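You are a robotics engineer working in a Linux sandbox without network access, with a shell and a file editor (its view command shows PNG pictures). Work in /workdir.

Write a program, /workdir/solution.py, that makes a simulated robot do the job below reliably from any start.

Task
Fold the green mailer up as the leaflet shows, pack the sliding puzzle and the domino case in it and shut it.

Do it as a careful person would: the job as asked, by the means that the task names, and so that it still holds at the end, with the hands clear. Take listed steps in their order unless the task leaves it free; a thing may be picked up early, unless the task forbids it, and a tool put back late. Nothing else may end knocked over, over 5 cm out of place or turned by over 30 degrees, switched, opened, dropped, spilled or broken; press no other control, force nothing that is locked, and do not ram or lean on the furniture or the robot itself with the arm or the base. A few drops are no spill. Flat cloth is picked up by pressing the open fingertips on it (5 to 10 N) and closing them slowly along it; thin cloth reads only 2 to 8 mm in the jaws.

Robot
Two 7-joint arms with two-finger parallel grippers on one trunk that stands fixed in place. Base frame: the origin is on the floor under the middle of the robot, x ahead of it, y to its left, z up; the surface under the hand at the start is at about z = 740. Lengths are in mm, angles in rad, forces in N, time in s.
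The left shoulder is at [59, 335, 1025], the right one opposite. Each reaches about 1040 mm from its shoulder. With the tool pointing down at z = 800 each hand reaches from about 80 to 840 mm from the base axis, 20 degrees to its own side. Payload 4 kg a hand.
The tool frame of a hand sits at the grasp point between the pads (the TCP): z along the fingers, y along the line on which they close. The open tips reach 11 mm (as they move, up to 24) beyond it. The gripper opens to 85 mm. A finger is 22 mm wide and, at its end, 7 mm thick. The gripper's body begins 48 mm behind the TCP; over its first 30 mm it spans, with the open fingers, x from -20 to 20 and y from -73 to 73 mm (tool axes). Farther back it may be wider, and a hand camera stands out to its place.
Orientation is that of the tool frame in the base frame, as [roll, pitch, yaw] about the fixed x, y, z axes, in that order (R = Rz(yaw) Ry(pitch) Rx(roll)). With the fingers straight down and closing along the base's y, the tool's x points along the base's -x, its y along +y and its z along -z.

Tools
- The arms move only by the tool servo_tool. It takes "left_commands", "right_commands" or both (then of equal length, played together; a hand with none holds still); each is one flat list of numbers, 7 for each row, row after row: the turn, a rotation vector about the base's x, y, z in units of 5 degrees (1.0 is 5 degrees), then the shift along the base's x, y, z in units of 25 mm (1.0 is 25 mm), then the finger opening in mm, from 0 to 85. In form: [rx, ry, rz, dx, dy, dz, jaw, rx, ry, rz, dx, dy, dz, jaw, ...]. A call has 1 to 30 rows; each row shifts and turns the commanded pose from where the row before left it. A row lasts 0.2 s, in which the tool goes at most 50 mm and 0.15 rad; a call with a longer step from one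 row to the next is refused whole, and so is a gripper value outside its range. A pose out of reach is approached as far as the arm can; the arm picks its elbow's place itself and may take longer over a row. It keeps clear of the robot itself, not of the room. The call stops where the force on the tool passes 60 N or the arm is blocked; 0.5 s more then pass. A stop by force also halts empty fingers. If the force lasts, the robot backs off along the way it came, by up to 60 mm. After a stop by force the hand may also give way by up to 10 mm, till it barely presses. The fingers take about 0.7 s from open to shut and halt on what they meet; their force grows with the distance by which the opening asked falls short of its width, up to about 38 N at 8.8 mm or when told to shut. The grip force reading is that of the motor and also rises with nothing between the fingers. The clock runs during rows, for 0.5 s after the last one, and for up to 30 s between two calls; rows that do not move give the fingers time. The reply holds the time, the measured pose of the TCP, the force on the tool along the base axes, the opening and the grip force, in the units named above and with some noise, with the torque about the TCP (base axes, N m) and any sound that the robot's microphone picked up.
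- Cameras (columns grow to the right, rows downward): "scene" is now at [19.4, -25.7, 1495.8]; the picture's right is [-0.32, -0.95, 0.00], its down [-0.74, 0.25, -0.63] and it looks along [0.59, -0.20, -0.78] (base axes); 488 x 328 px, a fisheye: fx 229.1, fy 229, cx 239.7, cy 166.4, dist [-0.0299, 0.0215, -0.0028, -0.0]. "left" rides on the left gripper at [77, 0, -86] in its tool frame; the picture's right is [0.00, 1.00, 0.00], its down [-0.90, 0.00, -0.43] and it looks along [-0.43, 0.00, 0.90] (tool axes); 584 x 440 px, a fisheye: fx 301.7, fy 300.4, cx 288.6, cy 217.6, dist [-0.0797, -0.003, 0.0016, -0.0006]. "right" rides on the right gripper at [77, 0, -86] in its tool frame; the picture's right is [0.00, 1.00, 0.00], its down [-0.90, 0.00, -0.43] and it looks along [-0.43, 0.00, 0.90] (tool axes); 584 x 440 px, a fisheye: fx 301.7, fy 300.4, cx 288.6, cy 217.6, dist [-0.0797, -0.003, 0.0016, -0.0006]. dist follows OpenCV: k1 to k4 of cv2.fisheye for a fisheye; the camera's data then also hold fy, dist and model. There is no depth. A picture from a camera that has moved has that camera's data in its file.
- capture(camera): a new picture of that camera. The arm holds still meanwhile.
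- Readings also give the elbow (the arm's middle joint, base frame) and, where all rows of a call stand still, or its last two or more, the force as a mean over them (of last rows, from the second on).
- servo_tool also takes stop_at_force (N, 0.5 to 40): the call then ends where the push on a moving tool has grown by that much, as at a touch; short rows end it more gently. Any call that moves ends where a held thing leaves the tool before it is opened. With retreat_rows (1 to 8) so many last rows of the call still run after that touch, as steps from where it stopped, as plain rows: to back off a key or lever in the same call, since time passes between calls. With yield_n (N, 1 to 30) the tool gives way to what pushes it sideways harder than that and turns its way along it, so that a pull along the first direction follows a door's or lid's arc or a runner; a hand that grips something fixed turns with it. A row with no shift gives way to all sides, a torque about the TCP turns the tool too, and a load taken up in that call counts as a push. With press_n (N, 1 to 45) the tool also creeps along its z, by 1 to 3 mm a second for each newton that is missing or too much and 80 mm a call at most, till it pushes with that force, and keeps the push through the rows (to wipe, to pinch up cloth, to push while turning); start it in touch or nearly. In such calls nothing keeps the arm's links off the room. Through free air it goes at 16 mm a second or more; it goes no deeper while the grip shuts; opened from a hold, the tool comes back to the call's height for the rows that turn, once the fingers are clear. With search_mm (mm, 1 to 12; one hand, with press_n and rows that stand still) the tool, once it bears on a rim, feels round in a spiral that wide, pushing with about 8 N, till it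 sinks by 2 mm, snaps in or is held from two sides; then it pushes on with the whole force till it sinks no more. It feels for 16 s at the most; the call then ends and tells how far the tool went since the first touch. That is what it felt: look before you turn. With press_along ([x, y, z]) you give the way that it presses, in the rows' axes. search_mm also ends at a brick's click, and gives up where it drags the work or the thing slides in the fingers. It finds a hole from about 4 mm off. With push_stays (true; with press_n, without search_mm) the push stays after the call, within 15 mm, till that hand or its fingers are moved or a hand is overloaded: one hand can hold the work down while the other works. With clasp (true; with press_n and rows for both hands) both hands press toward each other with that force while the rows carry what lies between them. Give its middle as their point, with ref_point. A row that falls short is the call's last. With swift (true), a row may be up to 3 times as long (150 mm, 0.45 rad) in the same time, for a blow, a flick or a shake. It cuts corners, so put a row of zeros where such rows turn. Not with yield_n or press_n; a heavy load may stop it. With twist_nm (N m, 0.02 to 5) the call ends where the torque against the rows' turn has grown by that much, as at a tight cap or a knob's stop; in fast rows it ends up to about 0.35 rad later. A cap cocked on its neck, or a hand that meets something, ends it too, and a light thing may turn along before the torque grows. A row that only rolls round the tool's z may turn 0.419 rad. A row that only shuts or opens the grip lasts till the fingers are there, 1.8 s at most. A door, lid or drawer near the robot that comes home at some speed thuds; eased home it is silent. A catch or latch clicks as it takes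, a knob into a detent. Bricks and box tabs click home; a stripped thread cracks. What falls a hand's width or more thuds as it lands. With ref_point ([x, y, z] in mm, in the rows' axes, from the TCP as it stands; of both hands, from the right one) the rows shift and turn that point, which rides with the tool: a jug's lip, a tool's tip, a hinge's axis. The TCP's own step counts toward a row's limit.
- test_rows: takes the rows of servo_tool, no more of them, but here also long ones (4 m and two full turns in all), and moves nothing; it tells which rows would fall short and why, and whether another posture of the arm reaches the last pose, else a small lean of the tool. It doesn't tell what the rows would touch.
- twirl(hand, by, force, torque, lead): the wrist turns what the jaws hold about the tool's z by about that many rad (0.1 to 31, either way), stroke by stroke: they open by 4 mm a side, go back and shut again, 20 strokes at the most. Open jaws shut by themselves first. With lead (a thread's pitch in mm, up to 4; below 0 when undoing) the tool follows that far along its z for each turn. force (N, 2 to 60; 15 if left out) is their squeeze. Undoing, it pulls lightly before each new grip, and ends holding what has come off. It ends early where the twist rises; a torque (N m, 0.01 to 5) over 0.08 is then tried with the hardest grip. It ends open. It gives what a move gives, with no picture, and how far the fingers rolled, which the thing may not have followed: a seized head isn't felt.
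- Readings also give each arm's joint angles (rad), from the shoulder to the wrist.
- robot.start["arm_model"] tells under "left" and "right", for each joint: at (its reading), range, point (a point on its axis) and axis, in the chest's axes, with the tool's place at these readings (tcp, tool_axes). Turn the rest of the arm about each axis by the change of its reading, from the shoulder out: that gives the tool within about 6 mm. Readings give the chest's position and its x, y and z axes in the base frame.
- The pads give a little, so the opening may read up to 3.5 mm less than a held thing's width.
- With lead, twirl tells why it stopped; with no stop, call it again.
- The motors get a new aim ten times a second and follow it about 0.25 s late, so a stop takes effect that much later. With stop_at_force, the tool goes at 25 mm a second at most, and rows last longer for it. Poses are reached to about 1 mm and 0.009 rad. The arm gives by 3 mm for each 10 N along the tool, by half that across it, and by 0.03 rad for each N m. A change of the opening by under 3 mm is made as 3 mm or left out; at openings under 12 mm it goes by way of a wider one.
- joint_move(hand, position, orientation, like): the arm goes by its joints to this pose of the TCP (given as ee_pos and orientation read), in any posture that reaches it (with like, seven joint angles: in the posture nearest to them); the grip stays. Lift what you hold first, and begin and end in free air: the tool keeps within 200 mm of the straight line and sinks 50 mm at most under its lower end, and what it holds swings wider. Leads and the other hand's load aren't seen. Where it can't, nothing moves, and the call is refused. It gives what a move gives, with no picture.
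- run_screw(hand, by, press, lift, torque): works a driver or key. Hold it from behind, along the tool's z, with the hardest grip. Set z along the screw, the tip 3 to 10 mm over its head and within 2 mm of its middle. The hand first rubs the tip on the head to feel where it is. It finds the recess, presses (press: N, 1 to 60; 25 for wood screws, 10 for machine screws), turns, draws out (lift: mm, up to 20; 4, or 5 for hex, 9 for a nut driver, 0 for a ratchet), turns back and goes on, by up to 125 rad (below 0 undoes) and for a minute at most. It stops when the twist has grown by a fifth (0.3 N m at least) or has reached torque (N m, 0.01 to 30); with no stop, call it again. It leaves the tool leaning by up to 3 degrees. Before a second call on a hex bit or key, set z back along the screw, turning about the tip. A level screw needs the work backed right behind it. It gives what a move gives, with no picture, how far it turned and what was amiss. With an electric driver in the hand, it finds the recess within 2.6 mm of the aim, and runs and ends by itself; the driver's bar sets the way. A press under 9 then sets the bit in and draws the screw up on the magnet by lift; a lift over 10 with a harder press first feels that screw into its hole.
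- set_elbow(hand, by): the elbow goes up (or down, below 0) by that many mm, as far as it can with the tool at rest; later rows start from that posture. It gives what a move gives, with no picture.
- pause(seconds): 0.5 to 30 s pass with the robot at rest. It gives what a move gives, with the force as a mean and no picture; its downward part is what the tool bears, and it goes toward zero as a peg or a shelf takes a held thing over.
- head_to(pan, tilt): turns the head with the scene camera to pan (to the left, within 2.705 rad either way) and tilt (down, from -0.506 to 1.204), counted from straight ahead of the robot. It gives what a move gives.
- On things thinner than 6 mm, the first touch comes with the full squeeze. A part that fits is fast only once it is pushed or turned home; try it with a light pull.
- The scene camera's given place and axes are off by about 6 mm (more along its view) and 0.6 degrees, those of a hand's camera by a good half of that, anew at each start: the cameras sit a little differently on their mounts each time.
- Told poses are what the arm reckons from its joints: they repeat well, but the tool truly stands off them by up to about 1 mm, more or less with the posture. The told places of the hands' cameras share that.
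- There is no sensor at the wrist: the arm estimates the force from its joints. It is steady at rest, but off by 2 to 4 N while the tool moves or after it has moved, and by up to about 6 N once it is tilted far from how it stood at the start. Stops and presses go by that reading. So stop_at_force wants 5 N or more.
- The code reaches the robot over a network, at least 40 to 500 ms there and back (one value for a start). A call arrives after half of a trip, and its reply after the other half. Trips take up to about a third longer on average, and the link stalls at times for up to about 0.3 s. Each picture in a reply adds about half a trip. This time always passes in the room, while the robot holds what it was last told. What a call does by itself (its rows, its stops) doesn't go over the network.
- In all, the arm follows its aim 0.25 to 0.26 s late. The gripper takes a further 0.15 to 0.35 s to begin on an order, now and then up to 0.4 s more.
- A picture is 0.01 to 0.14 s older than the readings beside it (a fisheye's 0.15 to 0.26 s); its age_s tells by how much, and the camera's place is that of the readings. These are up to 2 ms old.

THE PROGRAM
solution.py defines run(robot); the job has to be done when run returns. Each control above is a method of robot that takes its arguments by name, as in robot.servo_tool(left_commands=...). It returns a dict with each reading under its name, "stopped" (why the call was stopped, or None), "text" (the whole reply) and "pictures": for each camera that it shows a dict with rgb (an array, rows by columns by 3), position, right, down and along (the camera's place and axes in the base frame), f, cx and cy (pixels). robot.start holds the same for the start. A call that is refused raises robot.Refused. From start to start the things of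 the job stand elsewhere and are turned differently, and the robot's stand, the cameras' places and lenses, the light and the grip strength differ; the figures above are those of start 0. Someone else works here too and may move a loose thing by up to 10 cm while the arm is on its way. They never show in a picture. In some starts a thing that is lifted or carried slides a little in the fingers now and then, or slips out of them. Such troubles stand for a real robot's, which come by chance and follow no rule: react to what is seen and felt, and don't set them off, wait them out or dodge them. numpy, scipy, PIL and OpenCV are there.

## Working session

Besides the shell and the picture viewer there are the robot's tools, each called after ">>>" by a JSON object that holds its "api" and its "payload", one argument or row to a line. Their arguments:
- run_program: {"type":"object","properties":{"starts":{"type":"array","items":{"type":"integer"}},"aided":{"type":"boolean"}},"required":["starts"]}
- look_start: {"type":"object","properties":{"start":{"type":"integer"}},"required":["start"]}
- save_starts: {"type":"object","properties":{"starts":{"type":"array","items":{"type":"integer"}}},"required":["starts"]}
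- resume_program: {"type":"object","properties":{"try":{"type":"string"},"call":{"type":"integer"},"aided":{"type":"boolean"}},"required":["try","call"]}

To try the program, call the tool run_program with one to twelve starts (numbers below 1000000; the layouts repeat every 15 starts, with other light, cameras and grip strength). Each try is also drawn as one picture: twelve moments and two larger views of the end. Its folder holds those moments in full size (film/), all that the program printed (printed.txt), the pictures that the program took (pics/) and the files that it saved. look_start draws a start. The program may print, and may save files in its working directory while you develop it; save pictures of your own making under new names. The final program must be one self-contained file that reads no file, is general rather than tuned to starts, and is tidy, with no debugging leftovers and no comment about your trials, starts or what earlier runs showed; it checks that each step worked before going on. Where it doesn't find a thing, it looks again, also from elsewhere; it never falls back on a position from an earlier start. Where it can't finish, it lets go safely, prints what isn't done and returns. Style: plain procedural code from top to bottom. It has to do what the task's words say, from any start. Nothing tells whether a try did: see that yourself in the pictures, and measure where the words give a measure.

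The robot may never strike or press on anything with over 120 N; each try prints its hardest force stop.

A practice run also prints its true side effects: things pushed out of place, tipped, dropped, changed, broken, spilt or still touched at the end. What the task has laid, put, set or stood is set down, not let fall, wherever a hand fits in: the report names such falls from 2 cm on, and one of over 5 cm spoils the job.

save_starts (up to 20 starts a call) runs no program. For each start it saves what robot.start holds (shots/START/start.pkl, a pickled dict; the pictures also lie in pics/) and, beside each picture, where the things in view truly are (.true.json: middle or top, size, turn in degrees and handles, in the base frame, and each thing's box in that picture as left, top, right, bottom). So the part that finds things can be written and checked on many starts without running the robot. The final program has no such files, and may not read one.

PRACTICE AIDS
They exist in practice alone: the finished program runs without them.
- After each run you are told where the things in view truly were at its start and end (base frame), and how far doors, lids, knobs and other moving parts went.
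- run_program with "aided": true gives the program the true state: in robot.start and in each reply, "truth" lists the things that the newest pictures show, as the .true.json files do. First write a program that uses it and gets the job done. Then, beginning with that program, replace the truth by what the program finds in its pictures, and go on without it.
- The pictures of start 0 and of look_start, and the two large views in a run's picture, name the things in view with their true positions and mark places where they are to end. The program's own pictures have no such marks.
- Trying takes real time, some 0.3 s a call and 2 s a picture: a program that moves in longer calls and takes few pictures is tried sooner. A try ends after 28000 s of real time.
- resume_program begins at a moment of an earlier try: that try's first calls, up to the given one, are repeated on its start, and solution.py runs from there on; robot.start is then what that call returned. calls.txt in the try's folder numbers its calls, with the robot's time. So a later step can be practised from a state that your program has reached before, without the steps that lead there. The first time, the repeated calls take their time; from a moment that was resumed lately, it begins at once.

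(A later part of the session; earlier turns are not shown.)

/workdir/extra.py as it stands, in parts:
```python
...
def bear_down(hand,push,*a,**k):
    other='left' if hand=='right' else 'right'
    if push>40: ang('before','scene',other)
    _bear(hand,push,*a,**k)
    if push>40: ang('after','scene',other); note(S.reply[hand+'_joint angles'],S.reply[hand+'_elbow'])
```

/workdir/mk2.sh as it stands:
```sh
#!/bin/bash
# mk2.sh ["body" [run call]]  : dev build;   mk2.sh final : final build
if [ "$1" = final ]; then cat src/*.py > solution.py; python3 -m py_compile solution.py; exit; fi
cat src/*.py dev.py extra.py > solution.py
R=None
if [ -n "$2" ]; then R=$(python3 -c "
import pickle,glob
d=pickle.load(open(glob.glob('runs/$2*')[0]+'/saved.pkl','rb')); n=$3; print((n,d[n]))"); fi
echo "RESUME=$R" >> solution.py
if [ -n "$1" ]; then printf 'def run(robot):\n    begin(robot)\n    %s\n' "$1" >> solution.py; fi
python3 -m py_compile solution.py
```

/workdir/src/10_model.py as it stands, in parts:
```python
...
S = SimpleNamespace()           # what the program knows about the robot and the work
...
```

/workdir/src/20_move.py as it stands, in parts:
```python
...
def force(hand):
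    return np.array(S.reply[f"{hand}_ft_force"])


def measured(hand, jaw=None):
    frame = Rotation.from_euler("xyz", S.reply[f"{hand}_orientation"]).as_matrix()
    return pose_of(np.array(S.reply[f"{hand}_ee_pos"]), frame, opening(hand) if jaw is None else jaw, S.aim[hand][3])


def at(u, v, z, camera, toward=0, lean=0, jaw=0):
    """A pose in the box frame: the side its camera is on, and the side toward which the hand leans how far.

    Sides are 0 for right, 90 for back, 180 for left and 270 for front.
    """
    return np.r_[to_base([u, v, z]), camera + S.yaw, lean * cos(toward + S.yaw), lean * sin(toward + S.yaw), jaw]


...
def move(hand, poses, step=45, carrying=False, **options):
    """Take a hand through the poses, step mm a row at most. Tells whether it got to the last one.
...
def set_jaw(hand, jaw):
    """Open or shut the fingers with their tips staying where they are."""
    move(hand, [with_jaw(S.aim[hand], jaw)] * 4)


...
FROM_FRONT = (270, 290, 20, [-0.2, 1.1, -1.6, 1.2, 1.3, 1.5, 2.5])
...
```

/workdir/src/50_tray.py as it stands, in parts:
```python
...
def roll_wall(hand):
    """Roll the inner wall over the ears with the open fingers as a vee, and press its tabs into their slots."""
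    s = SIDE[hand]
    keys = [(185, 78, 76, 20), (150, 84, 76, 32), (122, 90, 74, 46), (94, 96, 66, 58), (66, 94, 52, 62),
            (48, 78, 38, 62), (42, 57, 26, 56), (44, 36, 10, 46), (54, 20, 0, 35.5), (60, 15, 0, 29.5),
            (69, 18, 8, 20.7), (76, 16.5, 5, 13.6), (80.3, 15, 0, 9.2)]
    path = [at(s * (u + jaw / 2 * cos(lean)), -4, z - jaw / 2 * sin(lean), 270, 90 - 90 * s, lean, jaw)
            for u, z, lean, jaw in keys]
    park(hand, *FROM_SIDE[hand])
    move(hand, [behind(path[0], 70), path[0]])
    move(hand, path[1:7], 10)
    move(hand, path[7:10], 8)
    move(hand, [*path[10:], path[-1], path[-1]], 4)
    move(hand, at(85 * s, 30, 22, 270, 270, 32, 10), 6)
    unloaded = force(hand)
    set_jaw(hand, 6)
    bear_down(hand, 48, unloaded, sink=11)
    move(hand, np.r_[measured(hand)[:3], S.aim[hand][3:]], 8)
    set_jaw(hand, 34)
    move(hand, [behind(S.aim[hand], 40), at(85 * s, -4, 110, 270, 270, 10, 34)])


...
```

```bash
cd /workdir && python3 lg.py 048_start0 184 212 right | grep -v captu | sed 's/ j \[.*\] el[^!]*//' | cut -c1-200;  python3 lg.py 048_start0 244 269 left | grep -v captu | sed 's/ j \[.*\] el[^!]*//' | cut -c1-200; python3 lg.py 048_start0 282 304 right | grep -v captu | sed 's/ j \[.*\] el[^!]*//' | cut -c1-200; awk '/^== 289 /,/^== 290 /' runs/048_start0/log.txt | cut -c1-250 | grep -v -e chest -e left_
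```

```text
184 servo fold_side_wall>roll_wall t=429.2 | r [85.4  7.9 16.6] aim [85. 30. 22.] F [ 0.4 -2.  -0.4] op 9.2/10!! stopped in row 4 (right hand): the held thing left the tool; the commanded pose is now 
185 servo fold_side_wall>roll_wall t=431.0 | r [85.2 29.5 22.2] aim [85. 30. 22.] F [-0.  -2.1 -1.9] op 9.6/10
186 servo roll_wall>set_jaw t=432.8 | r [85.4 29.6 22. ] aim [85. 30. 22.] F [-0.4 -1.5 -0.7] op 9.2/6
189 servo bear_down>bear_down t=434.2 | r [84.9 30.1 21.5] aim [84.8 30.4 17. ] F [ 1.5 -2.8  4.1] op 9.2/6
190 servo bear_down>bear_down t=435.2 | r [84.9 30.2 21.4] aim [85.7 29.9 12. ] F [ 2.7 -4.7 13.5] op 9.2/6
191 servo bear_down>bear_down t=436.3 | r [84.8 30.2 21.3] aim [87.3 28.4  7. ] F [ 1.7 -4.8 18.7] op 9.2/6
192 servo bear_down>bear_down t=437.3 | r [84.8 30.6 19.5] aim [88.3 26.8  2. ] F [ 1.7 -3.  23.7] op 9.2/6
193 servo bear_down>bear_down t=438.3 | r [84.8 30.8 16. ] aim [89.4 26.3 -3. ] F [-1.3 -0.2 25. ] op 9.6/6
194 servo bear_down>bear_down t=439.3 | r [84.8 31.  14. ] aim [88.7 27.4 -8. ] F [ 1.6 -2.7 30.2] op 9.6/6
195 servo bear_down>bear_down t=440.4 | r [84.8 31.  13.3] aim [ 89.6  27.  -13. ] F [ 2.1 -3.2 36.9] op 9.6/6
196 servo bear_down>bear_down t=441.4 | r [84.7 31.  12.8] aim [ 90.9  26.3 -18. ] F [ 2.3 -4.1 44.1] op 9.6/6
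199 servo fold_side_wall>roll_wall t=443.1 | r [84.9 30.7 12.8] aim [84.7 31.  12.8] F [ 0.5 -1.6 -0.5] op 9.2/6
200 servo roll_wall>set_jaw t=444.6 | r [84.7 31.5 13.6] aim [84.7 31.  12.8] F [0.8 2.5 2.2] op 34.4/34
201 servo fold_side_wall>roll_wall t=446.2 | r [ 84.5  -4.2 110.3] aim [ 85.  -4. 110.] F [ 0.5 -0.2 -1. ] op 34.4/34
202 servo fold_side_walls>fold_side_wall t=447.4 | r [169.2 -30.  169.6] aim [170. -30. 170.] F [ 0.6 -0.7  0.1] op 0.0/0
204 servo fold_side_walls>fold_side_wall t=449.3 | r [ 84.5  -3.7 110.9] aim [ 85.  -4. 110.] F [ 0.8  0.5 -1.1] op 0.0/0
205 servo fold_side_wall>press_on t=450.1 | r [85.  -4.6 86.5] aim [85. -4. 86.] F [-0.  -0.1  0.7] op 0.0/0
206 servo fold_side_wall>press_on t=451.4 | r [84.9 -3.9 70.8] aim [85. -4. 71.] F [0.4 1.4 0.4] op 0.0/0
207 servo fold_side_wall>press_on t=452.6 | r [84.1 -3.5 67.2] aim [85. -4. 62.] F [0.9 0.2 9.7] op 0.0/0
208 servo bear_down>bear_down t=453.6 | r [83.5 -3.2 66.9] aim [85.3 -4.7 57. ] F [ 2.6 -0.2 15.4] op 0.0/0
209 servo bear_down>bear_down t=454.6 | r [83.4 -3.2 66.4] aim [86.5 -5.6 52. ] F [ 2.4 -0.4 22.1] op 0.0/0!! heard: click, click
210 servo bear_down>bear_down t=455.6 | r [83.3 -3.4 66. ] aim [87.7 -6.7 47. ] F [ 1.8 -0.5 28.4] op 0.0/0
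211 servo bear_down>bear_down t=456.5 | r [83.3 -3.4 65.9] aim [88.5 -7.8 44.5] F [ 1.4  0.8 31.1] op 0.0/0
212 servo fold_side_wall>lift_off t=458.3 | r [83.1 -3.7 71.9] aim [83.3 -3.4 71.9] F [ 0.6 -0.3 -0.4] op 0.0/0
244 servo fold_side_wall>roll_wall t=566.8 | l [-84.5  20.4  18.9] aim [-85.  30.  22.] F [ 0.6 -3.6  0.5] op 9.6/10!! stopped in row 7 (left hand): the held thing left the tool; the commanded pose is
245 servo fold_side_wall>roll_wall t=568.0 | l [-84.3  29.   21.4] aim [-85.  30.  22.] F [-0.1 -5.7  0.5] op 10.0/10
246 servo roll_wall>set_jaw t=569.7 | l [-84.2  29.1  21.3] aim [-85.  30.  22.] F [ 0.4 -6.1  1.2] op 9.6/6
249 servo bear_down>bear_down t=571.0 | l [-83.5  29.2  20.3] aim [-84.7  29.8  17. ] F [ 0.9 -7.   8.6] op 9.6/6
250 servo bear_down>bear_down t=572.1 | l [-83.3  29.5  19.9] aim [-84.1  29.   12. ] F [-0.1 -8.  15.2] op 9.6/6!! heard: click, click
251 servo bear_down>bear_down t=573.1 | l [-83.3  30.4  16.4] aim [-84.   27.6   7. ] F [ 1.1 -5.6 16.8] op 9.6/6
252 servo bear_down>bear_down t=574.1 | l [-83.2  31.2  11.8] aim [-83.3  27.7   2. ] F [ 0.4 -4.4 18.6] op 9.6/6
253 servo bear_down>bear_down t=575.1 | l [-82.9  31.4  11. ] aim [-83.   28.5  -3. ] F [-0.6 -7.6 27.2] op 9.6/6
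254 servo bear_down>bear_down t=576.1 | l [-83.1  31.1  10. ] aim [-83.3  27.3  -8. ] F [-0.2 -7.9 35.6] op 9.6/6
257 servo fold_side_wall>roll_wall t=577.7 | l [-83.   29.9   9.9] aim [-83.1  31.1  10. ] F [-0.2 -4.3  3. ] op 9.6/6
258 servo roll_wall>set_jaw t=579.1 | l [-83.3  30.6  11.1] aim [-83.1  31.1  10. ] F [-0.3 -5.6  6.6] op 34.0/34
259 servo fold_side_wall>roll_wall t=581.8 | l [-85.2  -4.5 109.2] aim [-85.  -4. 110.] F [ 0.1 -0.7  0.8] op 34.0/34
260 servo fold_side_walls>fold_side_wall t=583.0 | l [-169.1  -30.4  169.8] aim [-170.  -30.  170.] F [-0.  -0.2 -0.4] op 0.0/0
262 servo fold_side_walls>fold_side_wall t=584.9 | l [-84.7  -4.5 109.6] aim [-85.  -4. 110.] F [ 0.1 -0.6  1.6] op 0.0/0
263 servo fold_side_wall>press_on t=585.7 | l [-85.4  -4.5  85.7] aim [-85.  -4.  86.] F [ 1.6 -1.6  2.3] op 0.0/0
264 servo fold_side_wall>press_on t=586.9 | l [-84.7  -4.2  70.6] aim [-85.  -4.  71.] F [-0.3 -0.8  0.3] op 0.0/0
265 servo fold_side_wall>press_on t=588.1 | l [-84.6  -3.9  65.4] aim [-85.  -4.  62.] F [ 1.  -1.2  6.8] op 0.0/0
266 servo bear_down>bear_down t=589.1 | l [-84.1  -3.9  65.1] aim [-84.2  -4.2  57. ] F [ 0.6 -3.8 16.2] op 0.0/0
267 servo bear_down>bear_down t=590.2 | l [-83.6  -3.9  64.7] aim [-83.7  -6.   52. ] F [-0.2 -4.6 25.1] op 0.0/0
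268 servo bear_down>bear_down t=591.2 | l [-83.6  -3.9  64.5] aim [-83.7  -8.2  47.5] F [ 0.4 -3.2 31.9] op 0.0/0
269 servo fold_side_wall>lift_off t=592.8 | l [-83.4  -4.1  69.8] aim [-83.6  -3.9  70.5] F [ 0.1 -1.6 -0.2] op 0.0/0
282 servo pack>pick t=617.1 | r [397.5  60.2  34.3] aim [396.9  60.5  34.3] F [0.9 0.1 0. ] op 77.2/78
283 servo feel_down>feel_down t=618.5 | r [397.3  60.3  18.6] aim [396.9  60.5  18.3] F [ 0.7  0.4 -0.9] op 77.2/78
284 servo feel_down>feel_down t=621.0 | r [398.   61.4   7.4] aim [396.9  60.5  -0.7] F [0.2 0.4 3.4] op 77.2/78!! stopped in row 9 (right hand): the force on the tool changed by as much as was asked;
285 servo pack>pick t=621.9 | r [397.   59.2   9.4] aim [396.9  60.5  10.4] F [0.5 0.2 0.8] op 77.2/78
286 servo pick>set_jaw t=623.8 | r [396.3  59.5  11.1] aim [396.9  60.5  10.4] F [1.8 1.7 0.5] op 55.9/49
287 servo pack>carry_in t=628.5 | r [249.2   9.1  50.1] aim [250.  10.  50.] F [-0.2  1.  -1.9] op 55.9/49
289 servo pack>carry_in t=630.2 | r [163.1  -0.8  94.1] aim [13.  4. 95.] F [ 1.  -0.4 -1.6] op 49.2/49!! stopped in row 5 (right hand): the held thing left the tool; the commanded pose is now 
290 servo pack>in_box t=631.8 | r [  9.1   0.3 129.9] aim [ 10.   0. 130.] F [1.2 1.4 0.6] op 85.0/85
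293 servo search_item>hover t=634.4 | r [199.1  -1.3 250.4] aim [198.9  -0.9 250. ] F [-0.2 -0.1  0.5] op 85.0/85
295 servo pick>hover t=636.0 | r [204.4 -12.4 149.6] aim [204.  -11.9 150. ] F [ 0.8 -0.3  0.2] op 85.0/85
297 servo pack>pick t=637.7 | r [202.7  -2.   79.9] aim [202.9  -1.8  80. ] F [0.9 2.4 0.1] op 78.5/78
299 servo pack>pick t=638.9 | r [202.7  -3.8  33.9] aim [202.9  -3.8  34.3] F [ 0.5 -0.2 -0.1] op 78.5/78
300 servo feel_down>feel_down t=640.4 | r [202.9  -3.7  18.6] aim [202.9  -3.8  18.3] F [-0.2  0.4  0.2] op 78.5/78
301 servo feel_down>feel_down t=643.0 | r [202.7  -3.7   2.1] aim [202.9  -3.8  -0.7] F [ 1.4 -0.3  6.1] op 78.8/78
302 servo pack>pick t=644.0 | r [202.8  -4.    5.5] aim [202.9  -3.8   5.3] F [ 1.4  0.3 -0.3] op 78.5/78
303 servo pick>set_jaw t=645.9 | r [203.2  -4.3   6.6] aim [202.9  -3.8   5.3] F [ 1.  -0.2 -0.5] op 55.9/49
304 servo pack>carry_in t=648.1 | r [290.4   9.8  50.1] aim [250.  10.  50.] F [ 0.7  0.6 -0.8] op 49.2/49!! stopped in row 9 (right hand): the held thing left the tool; the commanded pose is now 
== 289 servo_tool steps>pack_puzzle>pack>carry_in {'right_commands': [0.0, 0.0, 0.0, -0.1021715710563376, 0.7997255592188356, 0.45, 49.0, 0.0, 0.0, 0.0, -0.10217157105633
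t: 630.2
right_ee_pos: [487.2, 34.6, 854.7]
right_orientation: [3.14, 0.209, 3.14]
right_ft_force: [-0.4, -1.0, -1.6]
right_wrist_torque: [0.26, -0.3, 0.12]
right_opening: 49.2
right_finger_force: 0.1
right_joint angles: [0.173, 1.127, -1.335, 1.52, 1.319, 1.389, 1.508]
right_elbow: [433.9, -274.9, 1211.1]
right joints allow a turn about the tool's z of: [6.283, -1.571]
head pan, tilt: [-0.328, 0.892]
stopped in row 5 (right hand): the held thing left the tool; the commanded pose is now the measured one
!! stopped in row 5 (right hand): the held thing left the tool; the commanded pose is now the measured one
== 290 servo_tool steps>pack_puzzle>pack>in_box {'right_commands': [0.0, 0.0, 0.0, 0.0, 0.0, 0.2391885353993257, 49.0, 0.24372251528455915, -0.0008187220523536027, 0.03
```

View /workdir/runs/048_start0/film.png

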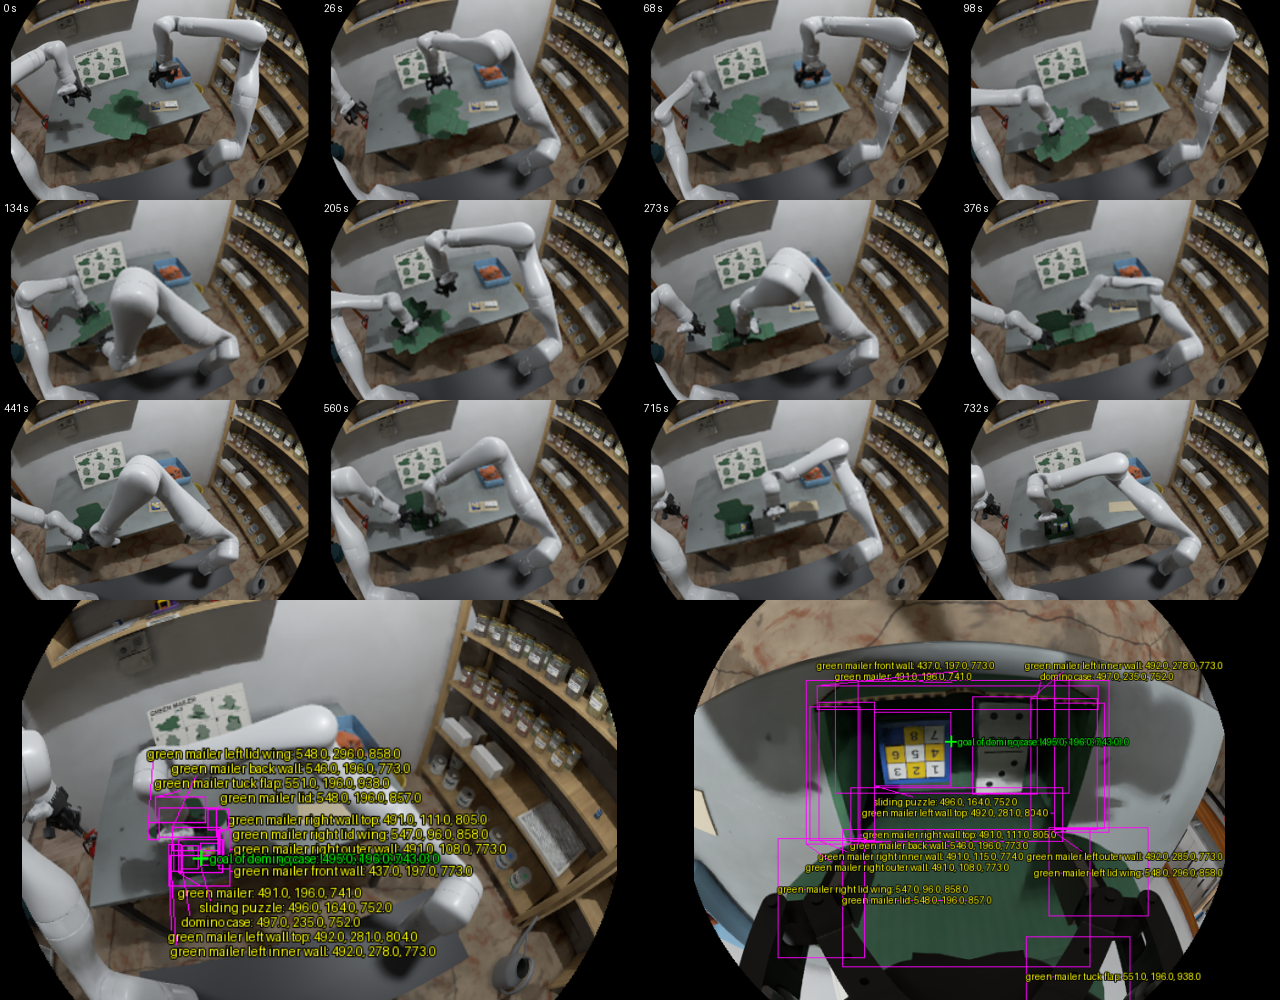

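```bash
cd /workdir && python3 - <<'E'
p='src/50_tray.py'; s=open(p).read()
a=s.index('    move(hand, at(85 * s, 30, 22'); b=s.index("    move(hand, np.r_[measured(hand)[:3], S.aim[hand][3:]], 8)\n    set_jaw(hand, 34)")
s=s[:a]+'''    move(hand, at(85 * s, 30, 24, 270, 270, 36, path[-1][6]), 6)
    bear_down(hand, 44, force(hand), sink=12)
'''+s[b:]
open(p,'w').write(s)
E
./mk2.sh "steps(8)" 048_start0 356
```

```text
(no output)
```

>>> {"api": "resume_program", "payload": {
  "try": "048_start0",
  "call": 356,
  "aided": true
}}

```text
start 0: the program ran to its end; ended at 894 s after 51 calls; force stops 1, the hardest at 63 N; side effects: order puzzle was dropped, not set down; sliding puzzle was let fall 9 cm into its place; picture: runs/049_start0/film.png
truly, at the start (base frame, mm): green mailer middle [533.0, 84.0, 741.0], turned -123.0 degrees; sliding puzzle middle [554.0, -200.0, 754.0], turned 170.0 degrees; green mailer inside top [536.0, 82.0, 743.0], turned -123.0 degrees; domino case middle [528.0, -302.0, 754.0], turned 163.0 degrees; order board middle [540.0, -253.0, 742.0], turned 166.0 degrees; green mailer left front ear middle [521.0, 221.0, 741.0], turned to -0.0 degrees (shut 90.0, open 0.0); green mailer front wall middle [461.0, 131.0, 741.0], turned to 0.0 degrees (shut 90.0, open 0.0); green mailer left outer wall middle [598.0, 184.0, 741.0], turned to -0.0 degrees (shut 90.0, open 0.0); green mailer left wall top middle [617.0, 214.0, 741.0], turned to 0.0 degrees (shut 90.0, open 0.0); green mailer left inner wall middle [636.0, 242.0, 741.0], turned to 0.0 degrees (shut 90.0, open 0.0); green mailer right inner wall middle [430.0, -75.0, 741.0], turned to 0.0 degrees (shut 90.0, open 0.0); green mailer right back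 ear middle [544.0, -54.0, 741.0], turned to 0.0 degrees (shut 90.0, open 0.0); green mailer right lid wing middle [621.0, -93.0, 741.0], turned to 0.0 degrees (shut 90.0, open 0.0); green mailer right wall top middle [448.0, -46.0, 741.0], turned to 0.0 degrees (shut 90.0, open 0.0); green mailer left back ear middle [663.0, 129.0, 741.0], turned to 0.0 degrees (shut 90.0, open 0.0); green mailer right front ear middle [402.0, 39.0, 741.0], turned to -0.0 degrees (shut 90.0, open 0.0)
truly, at the end (base frame, mm): green mailer middle [581.0, 157.0, 741.0], turned -89.0 degrees; sliding puzzle middle [584.0, 205.0, 752.0], turned -88.0 degrees; green mailer inside top [585.0, 157.0, 743.0], turned -89.0 degrees; domino case middle [528.0, -302.0, 754.0], turned 163.0 degrees; green mailer left lid wing middle [610.0, 231.0, 857.0], turned to 97.9 degrees (shut 90.0, open 0.0); green mailer left wall top middle [580.0, 242.0, 805.0], turned to 81.8 degrees (shut 90.0, open 0.0); green mailer tuck flap middle [633.0, 158.0, 938.0], turned to -0.5 degrees (shut 90.0, open 0.0); green mailer left outer wall middle [580.0, 246.0, 773.0], turned to 89.6 degrees (shut 90.0, open 0.0); green mailer left inner wall middle [580.0, 238.0, 775.0], turned to 97.5 degrees (shut 90.0, open 0.0); green mailer lid middle [634.0, 158.0, 857.0], turned to 0.7 degrees (shut 90.0, open 0.0); order board middle [540.0, -253.0, 742.0], turned 166.0 degrees; green mailer right lid wing middle [612.0, 84.0, 857.0], turned to 97.9 degrees (shut 90.0, open 0.0); green mailer back wall middle [635.0, 158.0, 773.0], turned to 90.5 degrees (shut 90.0, open 0.0); green mailer front wall middle [526.0, 156.0, 773.0], turned to 90.0 degrees (shut 90.0, open 0.0); green mailer right wall top middle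 [582.0, 72.0, 805.0], turned to 81.2 degrees (shut 90.0, open 0.0); green mailer right outer wall middle [582.0, 69.0, 773.0], turned to 89.6 degrees (shut 90.0, open 0.0)
truly, parts that move: green mailer left front ear turns from 90 (shut) to 0 (open) degrees: -0 at the start, -0 to 91.7 on the way, 89.5 at the end; green mailer front wall turns from 90 (shut) to 0 (open) degrees: 0 at the start, 0 to 91.2 on the way, 90 at the end; green mailer left outer wall turns from 90 (shut) to 0 (open) degrees: -0 at the start, -0 to 90.4 on the way, 89.6 at the end; green mailer left wall top turns from 90 (shut) to 0 (open) degrees: 0 at the start, -0.5 to 99.2 on the way, 81.8 at the end; green mailer left inner wall turns from 90 (shut) to 0 (open) degrees: 0 at the start, 0 to 108.7 on the way, 97.5 at the end; green mailer right inner wall turns from 90 (shut) to 0 (open) degrees: 0 at the start, -0.1 to 117.9 on the way, 98 at the end; green mailer right back ear turns from 90 (shut) to 0 (open) degrees: 0 at the start, 0 to 91.1 on the way, 89.5 at the end; green mailer right lid wing turns from 90 (shut) to 0 (open) degrees: 0 at the start, 0 to 170 on the way, 97.9 at the end
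TROUBLE the mailer can't be made out
```

```bash
cd /workdir && cat $(ls -d runs/* | tail -1)/notes.txt | cut -c1-260
```

```text
[356] ===== fold the lid's wings t 734.1
[360] grab>inspect r True 0.87 [498.  158.5] -89.2 err [-2.5  6. ] 0.8 fw=89/90 bw=91 lfe=92/90 lbe=93 low=90/90 lwt=90/82 liw=90/98 rfe=92/90 rbe=92 row=87 rwt=90/81 riw=90/98
[366] carry>inspect l True 0.89 [576.2 157. ] -89.7 err [-1.   0.2] 0.3 fw=90/90 bw=90/90 lfe=92/90 lbe=93 low=90/90 lwt=90/82 liw=90/98 rfe=92 rbe=92 row=88/90 rwt=91/81 riw=90/98
[375] fold_wing>inspect l True 0.88 [575.8 157.1] -89.3 err [-0.1 -0.2] 0.7 fw=90/90 bw=91/90 lfe=92/90 lbe=93 low=93/90 lwt=90/82 liw=90/98 lw=103/98 rfe=92 rbe=92 row=88/90 rwt=91/81 riw=90/98
[383] grab>inspect l True 0.87 [580.  156.8] -89.5 err [0.2 4. ] 0.5 fw=89/90 bw=92/90 lfe=92/90 lbe=93 low=92/90 lwt=90/82 liw=90/98 lw=103/98 rfe=92/90 rbe=92 row=90 rwt=91/81 riw=90
[395] fold_wing>inspect r True 0.15 [579.5 159.2] -88.4 err [-2.3 -1.5] 0.6 fw=90/90 bw=91/90 lfe=92 lbe=93 low=93/90 lwt=90/82 liw=90/98 lw=99/98 rfe=92/90 rbe=92 row=90/90 rwt=91/81 riw=90/98 rw=101/98
[397] ===== bend the tuck flap t 871.1
[402] steady_mailer>inspect r False 0.00 [579.5 159.2] -88.4 err [-2.3 -1.5] 0.6 fw=90 bw=91 lfe=92 lbe=93 low=93/90 lwt=90/82 liw=90/98 lw=99/98 rfe=92/90 rbe=92 row=90/90 rwt=91/81 riw=90/98 rw=101/98
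[404] steady_mailer>inspect r False 0.00 [579.5 159.2] -88.4 err [-2.3 -1.5] 0.6 fw=90 bw=91 lfe=92/90 lbe=93/90 low=93/90 lwt=90/82 liw=90/98 lw=99/98 rfe=92 rbe=92 row=90/90 rwt=91/81 riw=90 rw=101/98
[406] steady_mailer>inspect r False 0.00 [579.5 159.2] -88.4 err [-2.3 -1.5] 0.6 fw=90/90 bw=91/90 lfe=92 lbe=93 low=93/90 lwt=90/82 liw=90/98 lw=99/98 rfe=92 rbe=92 row=90/90 rwt=91/81 riw=90 rw=101/98
[406] TROUBLE the mailer can't be made out ['steps:1324', 'bend_tuck:1182', 'steady_mailer:1169', 'inspect:577']
[406] left [-0.677, 0.735, -0.908, 1.183, 0.56, 1.47, 1.395] [580.9 459.4 980.  271.6   0.    0.   40. ]
[406] right [0.002, 0.513, -0.485, 1.082, 0.232, 1.597, 1.175] [ 548.1 -200.3 1070.    91.6    0.     0.     0. ]
[407] end [579.5 159.2] -88.4 err [-2.3 -1.5] 0.6 fw=90/90 bw=91/90 lfe=92 lbe=93 low=93/90 lwt=90/82 liw=90/98 lw=99/98 rfe=92 rbe=92 row=90/90 rwt=91/81 riw=90 rw=101/98
```

```bash
cd /workdir && wc -l src/*.py && cat src/10_model.py src/20_move.py
```

```text
  108 src/10_model.py
  222 src/20_move.py
  158 src/30_see.py
   59 src/35_items.py
   94 src/40_look.py
  338 src/50_tray.py
  140 src/60_pack.py
  109 src/70_lid.py
   32 src/90_run.py
 1260 total
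"""Fold the green mailer, pack the sliding puzzle and the domino case in it, and shut it.

Box frame: u points to the mailer's right, v to its back (the lid side), z up from the table; lengths are in
mm and angles in degrees. A hand's pose is [fingertip x, y, z, spin, lean x, lean y, jaw] in the base frame.
"""
import re
from types import SimpleNamespace

import cv2
import numpy as np
from scipy.spatial.transform import Rotation

TABLE = 740.0
HANDS = ("left", "right")
SIDE = {"left": -1, "right": 1}
CARD = 2.6                      # thickness of the card
ITEMS = {"sliding puzzle": (56, 56), "domino case": (42, 84)}      # width and length
ITEM_HEIGHT = 18
DOWN = np.diag([-1.0, 1.0, -1.0])

S = SimpleNamespace()           # what the program knows about the robot and the work


class Trouble(Exception):
    """A step could not be done."""


def sin(a):
    return np.sin(np.radians(a))


def cos(a):
    return np.cos(np.radians(a))


def about_z(a):
    return np.array([[cos(a), -sin(a), 0], [sin(a), cos(a), 0], [0, 0, 1]])


def wrap(a, period=360):
    return (a + period / 2) % period - period / 2


def between(keys, a):
    """Interpolate the rows of a table by their first column."""
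    keys = np.array(keys, float)
    return [np.interp(a, keys[:, 0], column) for column in keys.T[1:]]


# ---------------------------------------------------------------- the mailer's cut

def mirrored(outline):
    return [(-u, v) for u, v in outline][::-1]


def cut_pattern():
    """Each panel's parent, a point on its crease, the crease's direction and its outline in the flat blank."""
    halves = {
        "base": (None, 0, 1, [(88.2, -54.6), (88.2, 54.6)]),
        "front wall": ("base", -54.6, -1, [(3, -106.5), (8, -110.5), (10, -116.5), (85, -116.5), (85, -54.6)]),
        "back wall": ("base", 54.6, 1, [(85, 54.6), (85, 118.3)]),
        "lid": ("back wall", 118.3, 1, [(77, 118.3), (77, 223)]),
        "tuck": ("lid", 223, 1, [(71.5, 223), (71.5, 261), (66, 274), (53, 280)])}
    flaps = {
        "front ear": ("front wall", [(85, -114.5), (112, -113), (135, -99), (135, -60), (132, -57), (85, -57)]),
        "back ear": ("back wall", [(85, 57), (132, 57), (135, 60), (135, 99), (112, 113), (85, 115)]),
        "outer wall": ("base", [(88.2, -55.3), (151.4, -55.3), (151.4, 55.3), (88.2, 55.3)]),
        "wall top": ("{} outer wall", [(151.4, -52), (158, -52), (158, 52), (151.4, 52)]),
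        "inner wall": ("{} wall top", [(158, -52), (220, -48), (220, 48), (158, 52)]),
        "wing": ("lid", [(77, 120), (92, 123), (107, 133), (120, 148), (131, 165), (131, 198), (77, 216)])}
    panels = {name: (parent, (0, v, 0), (way, 0, 0), half + mirrored(half))
              for name, (parent, v, way, half) in halves.items()}
    for side, s in SIDE.items():
        for name, (parent, outline) in flaps.items():
            panels[f"{side} {name}"] = (parent.format(side), (s * outline[0][0], 0, 0), (0, -s, 0),
                                        outline if s > 0 else mirrored(outline))
    return panels


PANELS = cut_pattern()
CREASES = list(PANELS)[1:]


def folded(angles):
    """For each panel, the turn and shift that take its flat coordinates into the box frame."""
    places = {"base": (np.eye(3), np.array([0, 0, CARD / 2]))}
    for name in CREASES:
        parent, point, axis, _ = PANELS[name]
        turn, shift = places[parent]
        fold = cv2.Rodrigues(np.radians(angles.get(name, 0)) * np.array(axis, float))[0]
        places[name] = (turn @ fold, shift + turn @ (point - fold @ point))
    return places


def on_panel(name, angles, u, v, out=0.0):
    """Box-frame point at a panel's flat coordinates, so far out from the middle of the card."""
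    turn, shift = folded(angles)[name]
    return turn @ [u, v, -out] + shift


def to_base(points):
    return np.asarray(points, float) @ about_z(S.yaw).T + S.origin


def to_box(points):
    return (np.asarray(points, float) - S.origin) @ about_z(S.yaw)


# ---------------------------------------------------------------- moving the hands

def tip_length(jaw):
    """How far the fingertips stand out beyond the TCP at this opening."""
    return np.sqrt(57.5 ** 2 - (37 - (85.4 - jaw) / 2) ** 2) - 33.2


def axes(pose):
    return Rotation.from_rotvec([-pose[5], pose[4], 0], degrees=True).as_matrix() @ about_z(pose[3] - 180) @ DOWN


def tcp(pose):
    return pose[:3] - axes(pose)[:, 2] * tip_length(pose[6])


def pose_of(point, frame, jaw, spin):
    """The pose with the TCP at point and these tool axes; of the equal spins, the one nearest to spin."""
    up = -frame[:, 2]
    lean = up[:2] / max(np.hypot(*up[:2]), 1e-9) * np.degrees(np.arccos(np.clip(up[2], -1, 1)))
    x = Rotation.from_rotvec([lean[1], -lean[0], 0], degrees=True).apply(frame[:, 0])
    spin += wrap(np.degrees(np.arctan2(x[1], x[0])) - spin)
    return np.r_[point + frame[:, 2] * tip_length(jaw), spin, lean, jaw]


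def opening(hand):
    return float(np.clip(S.reply[f"{hand}_opening"], 0, 85))


def force(hand):
    return np.array(S.reply[f"{hand}_ft_force"])


def measured(hand, jaw=None):
    frame = Rotation.from_euler("xyz", S.reply[f"{hand}_orientation"]).as_matrix()
    return pose_of(np.array(S.reply[f"{hand}_ee_pos"]), frame, opening(hand) if jaw is None else jaw, S.aim[hand][3])


def at(u, v, z, camera, toward=0, lean=0, jaw=0):
    """A pose in the box frame: the side its camera is on, and the side toward which the hand leans how far.

    Sides are 0 for right, 90 for back, 180 for left and 270 for front.
    """
    return np.r_[to_base([u, v, z]), camera + S.yaw, lean * cos(toward + S.yaw), lean * sin(toward + S.yaw), jaw]


def touch(name, angles, u, v, camera, toward, lean):
    """The pose in which the shut fingertips rest on the outer face of a panel, at its flat coordinates."""
    pose = at(*on_panel(name, angles, u, v, CARD / 2), camera, toward, lean)
    outward, frame = -about_z(S.yaw) @ folded(angles)[name][0][:, 2], axes(pose)
    for half_width, axis in ((11, frame[:, 0]), (5, frame[:, 1])):
        pose[:3] += half_width * np.clip(outward @ axis / 0.3, -1, 1) * axis
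    return pose


def shifted(pose, shift):
    return pose + np.r_[shift, 0, 0, 0, 0]


def above(pose, height):
    return shifted(pose, [0, 0, height])


def behind(pose, distance):
    return shifted(pose, -axes(pose)[:, 2] * distance)


def with_jaw(pose, jaw):
    return np.r_[pose[:6], jaw]


def overreach(hand, pose):
    """The level shift that brings a pose's wrist within easy reach of the shoulder."""
    arm = pose[:3] - 333 * axes(pose)[:, 2] - [59, -335 * SIDE[hand], 1025]
    return np.r_[arm[:2] * min(0, np.sqrt(715 ** 2 - arm[2] ** 2) / np.hypot(*arm[:2]) - 1), 0]


def within_reach(hand, pose):
    return shifted(pose, overreach(hand, pose))


def call(control, **arguments):
    reply = getattr(S.robot, control)(**arguments)
    if "left_ee_pos" in reply:
        S.reply = reply
    S.clicks += reply["text"].count("click")
    return reply


def rows_along(path):
    rows = []
    for a, b in zip(path, path[1:]):
        turn = Rotation.from_matrix(axes(b) @ axes(a).T).as_rotvec(degrees=True)
        rows += [*turn / 5, *(tcp(b) - tcp(a)) / 25, b[6]]
    return [float(number) for number in rows]


def steps_through(start, poses, step):
    path = [start]
    for end in poses:
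        start = path[-1]
        turn = np.radians(abs(end[3] - start[3]) + np.linalg.norm(end[4:6] - start[4:6]))
        length = np.linalg.norm(end[:3] - start[:3]) + 24 * turn + abs(tip_length(end[6]) - tip_length(start[6]))
        path += list(np.linspace(start, end, int(np.ceil(max(1, length / step, turn / 0.14))) + 1)[1:])
    return path


def move(hand, poses, step=45, carrying=False, **options):
    """Take a hand through the poses, step mm a row at most. Tells whether it got to the last one.

    It ends early where a carried thing slips out or a stop that was asked for sets in.
    """
    ahead = list(np.atleast_2d(poses))
    while ahead:
        path = steps_through(S.aim[hand], ahead, step)
        path, ahead = path[:31], path[31:]
        S.aim[hand] = path[-1]
        reply = call("servo_tool", **{f"{hand}_commands": rows_along(path)}, **options)
        stop = reply["stopped"] or ("out of reach" if "as far as the arm can" in reply["text"] else "")
        if not stop:
            continue
        row = re.search(r"row (\d+)", stop)
        row = min(max(int(row.group(1)), 1), len(path) - 1) if row else len(path) - 1
        S.aim[hand] = path[row]
        S.aim[hand] = measured(hand, path[row][6])
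        if "left the tool" in stop and not carrying:
            ahead = path[row + 1:] + ahead
        elif "left the tool" in stop or (options and reply["stopped"]):
            return False
        else:
            raise Trouble(f"the {hand} hand was stopped: {stop}")
    return True


def set_jaw(hand, jaw):
    """Open or shut the fingers with their tips staying where they are."""
    move(hand, [with_jaw(S.aim[hand], jaw)] * 4)


def wait(seconds):
    call("pause", seconds=seconds)


def sweep(hand, pose_at, start, end, step=20):
    """Follow a flap from one angle to another."""
    move(hand, [pose_at(a) for a in np.linspace(start, end, int(abs(end - start) / 12) + 2)[1:]], step)


def bear_down(hand, push, unloaded, sink=99):
    """Press straight down until the force has grown by push over the unloaded reading, or the hand sinks that far."""
    height = measured(hand)[2]
    for _ in range(14):
        error = force(hand) - unloaded - [0, 0, push]
        if error[2] > -2.5 or height - measured(hand)[2] > sink:
            return
        move(hand, shifted(S.aim[hand], np.clip(error / [1.7, 1.7, 1.6], -5, 5)), 3)


def press_on(hand, pose, push):
    """Come down on a surface that the fingers touch in this pose, and keep pressing on it."""
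    move(hand, above(pose, 20))
    move(hand, above(pose, 5), 6)
    unloaded = force(hand)
    move(hand, above(pose, -4), 4)
    bear_down(hand, push, unloaded, sink=6)
    if force(hand)[2] - unloaded[2] < push / 2:
        raise Trouble(f"the {hand} hand met nothing to press on")


def hold_flat(hand, pose, push):
    """Hold down a panel that lies on the table, with the fingertips at this pose's place."""
    frame = axes(pose)
    press_on(hand, above(pose, CARD + 11 * abs(frame[2, 0]) + (5 + pose[6] / 2) * abs(frame[2, 1])), push)


def lift_off(hand, height):
    """Take the load off a pressing hand without dragging it, then raise it."""
    move(hand, above(np.r_[measured(hand)[:3], S.aim[hand][3:]], 6), 5)
    move(hand, above(S.aim[hand], height))


def swing(hand, pose, joints=None):
    """Go to a pose in free air by the joints, into the given posture or the usual one. Tells whether it could."""
    joints = joints or [-0.2, 0.55, -0.85, 1.45, 0.4, 1.3, float(2.5 + SIDE[hand] * np.radians(pose[3] - 180))]
    try:
        call("joint_move", hand=hand, position=tcp(pose).tolist(), like=joints,
             orientation=Rotation.from_matrix(axes(pose)).as_euler("xyz").tolist())
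    except S.robot.Refused:
        return False
    S.aim[hand] = pose
    return True


def settle_arm(hand):
    """Bring an arm, with its hand upright, back to the usual posture: leaning work can leave the wrist flipped."""
    s, pose = SIDE[hand], S.aim[hand]
    spins = sorted((180 - s * turn for turn in (0, 90, 180, 270)), key=lambda spin: abs(spin - pose[3]))
    for shift in ([0, 0, 0], [90, -60 * s, 60], [-60, -120 * s, 60]):
        if any(swing(hand, np.r_[pose[:3] + shift, spin, 0, 0, pose[6]]) for spin in spins):
            return


def park(hand, camera=270, toward=0, lean=0, joints=None):
    """Raise a hand and stand it ready beside the mailer, with the arm in the given posture or the usual one."""
    pose = S.aim[hand]
    goal = within_reach(hand, at(SIDE[hand] * 300, 10, 240, camera, toward, lean, pose[6]))
    aside = within_reach(hand, np.r_[goal[:3], pose[3], pose[4:6] / 2, pose[6]])
    move(hand, [above(pose, max(0, TABLE + 150 - pose[2])), aside])
    if not swing(hand, goal, joints):
        settle_arm(hand)
        move(hand, goal)
        swing(hand, goal, joints)


# How a hand is parked for leaning work: its camera's side, the side and angle of its lean, and the posture from
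# which the arm gets through that work clear of its joint limits and of the trunk.
FROM_FRONT = (270, 290, 20, [-0.2, 1.1, -1.6, 1.2, 1.3, 1.5, 2.5])
FROM_SIDE = {"left": (270, 180, 10, [-0.1, 0.6, 0.5, 1.3, -0.4, 1.4, -2.6]),
             "right": (270, 0, 30, [-0.6, 1.0, -1.6, 1.7, 0.7, 1.1, 2.1])}
BEHIND_LID = (320, 170, 30, [-1.6, 0.9, -1.6, 1.6, 0.4, 1.4, 1.8])
AT_FLAP_END = (388, 208, 40, [-1.4, 0.7, -0.9, 1.5, -0.2, 1.2, 1.8])
```

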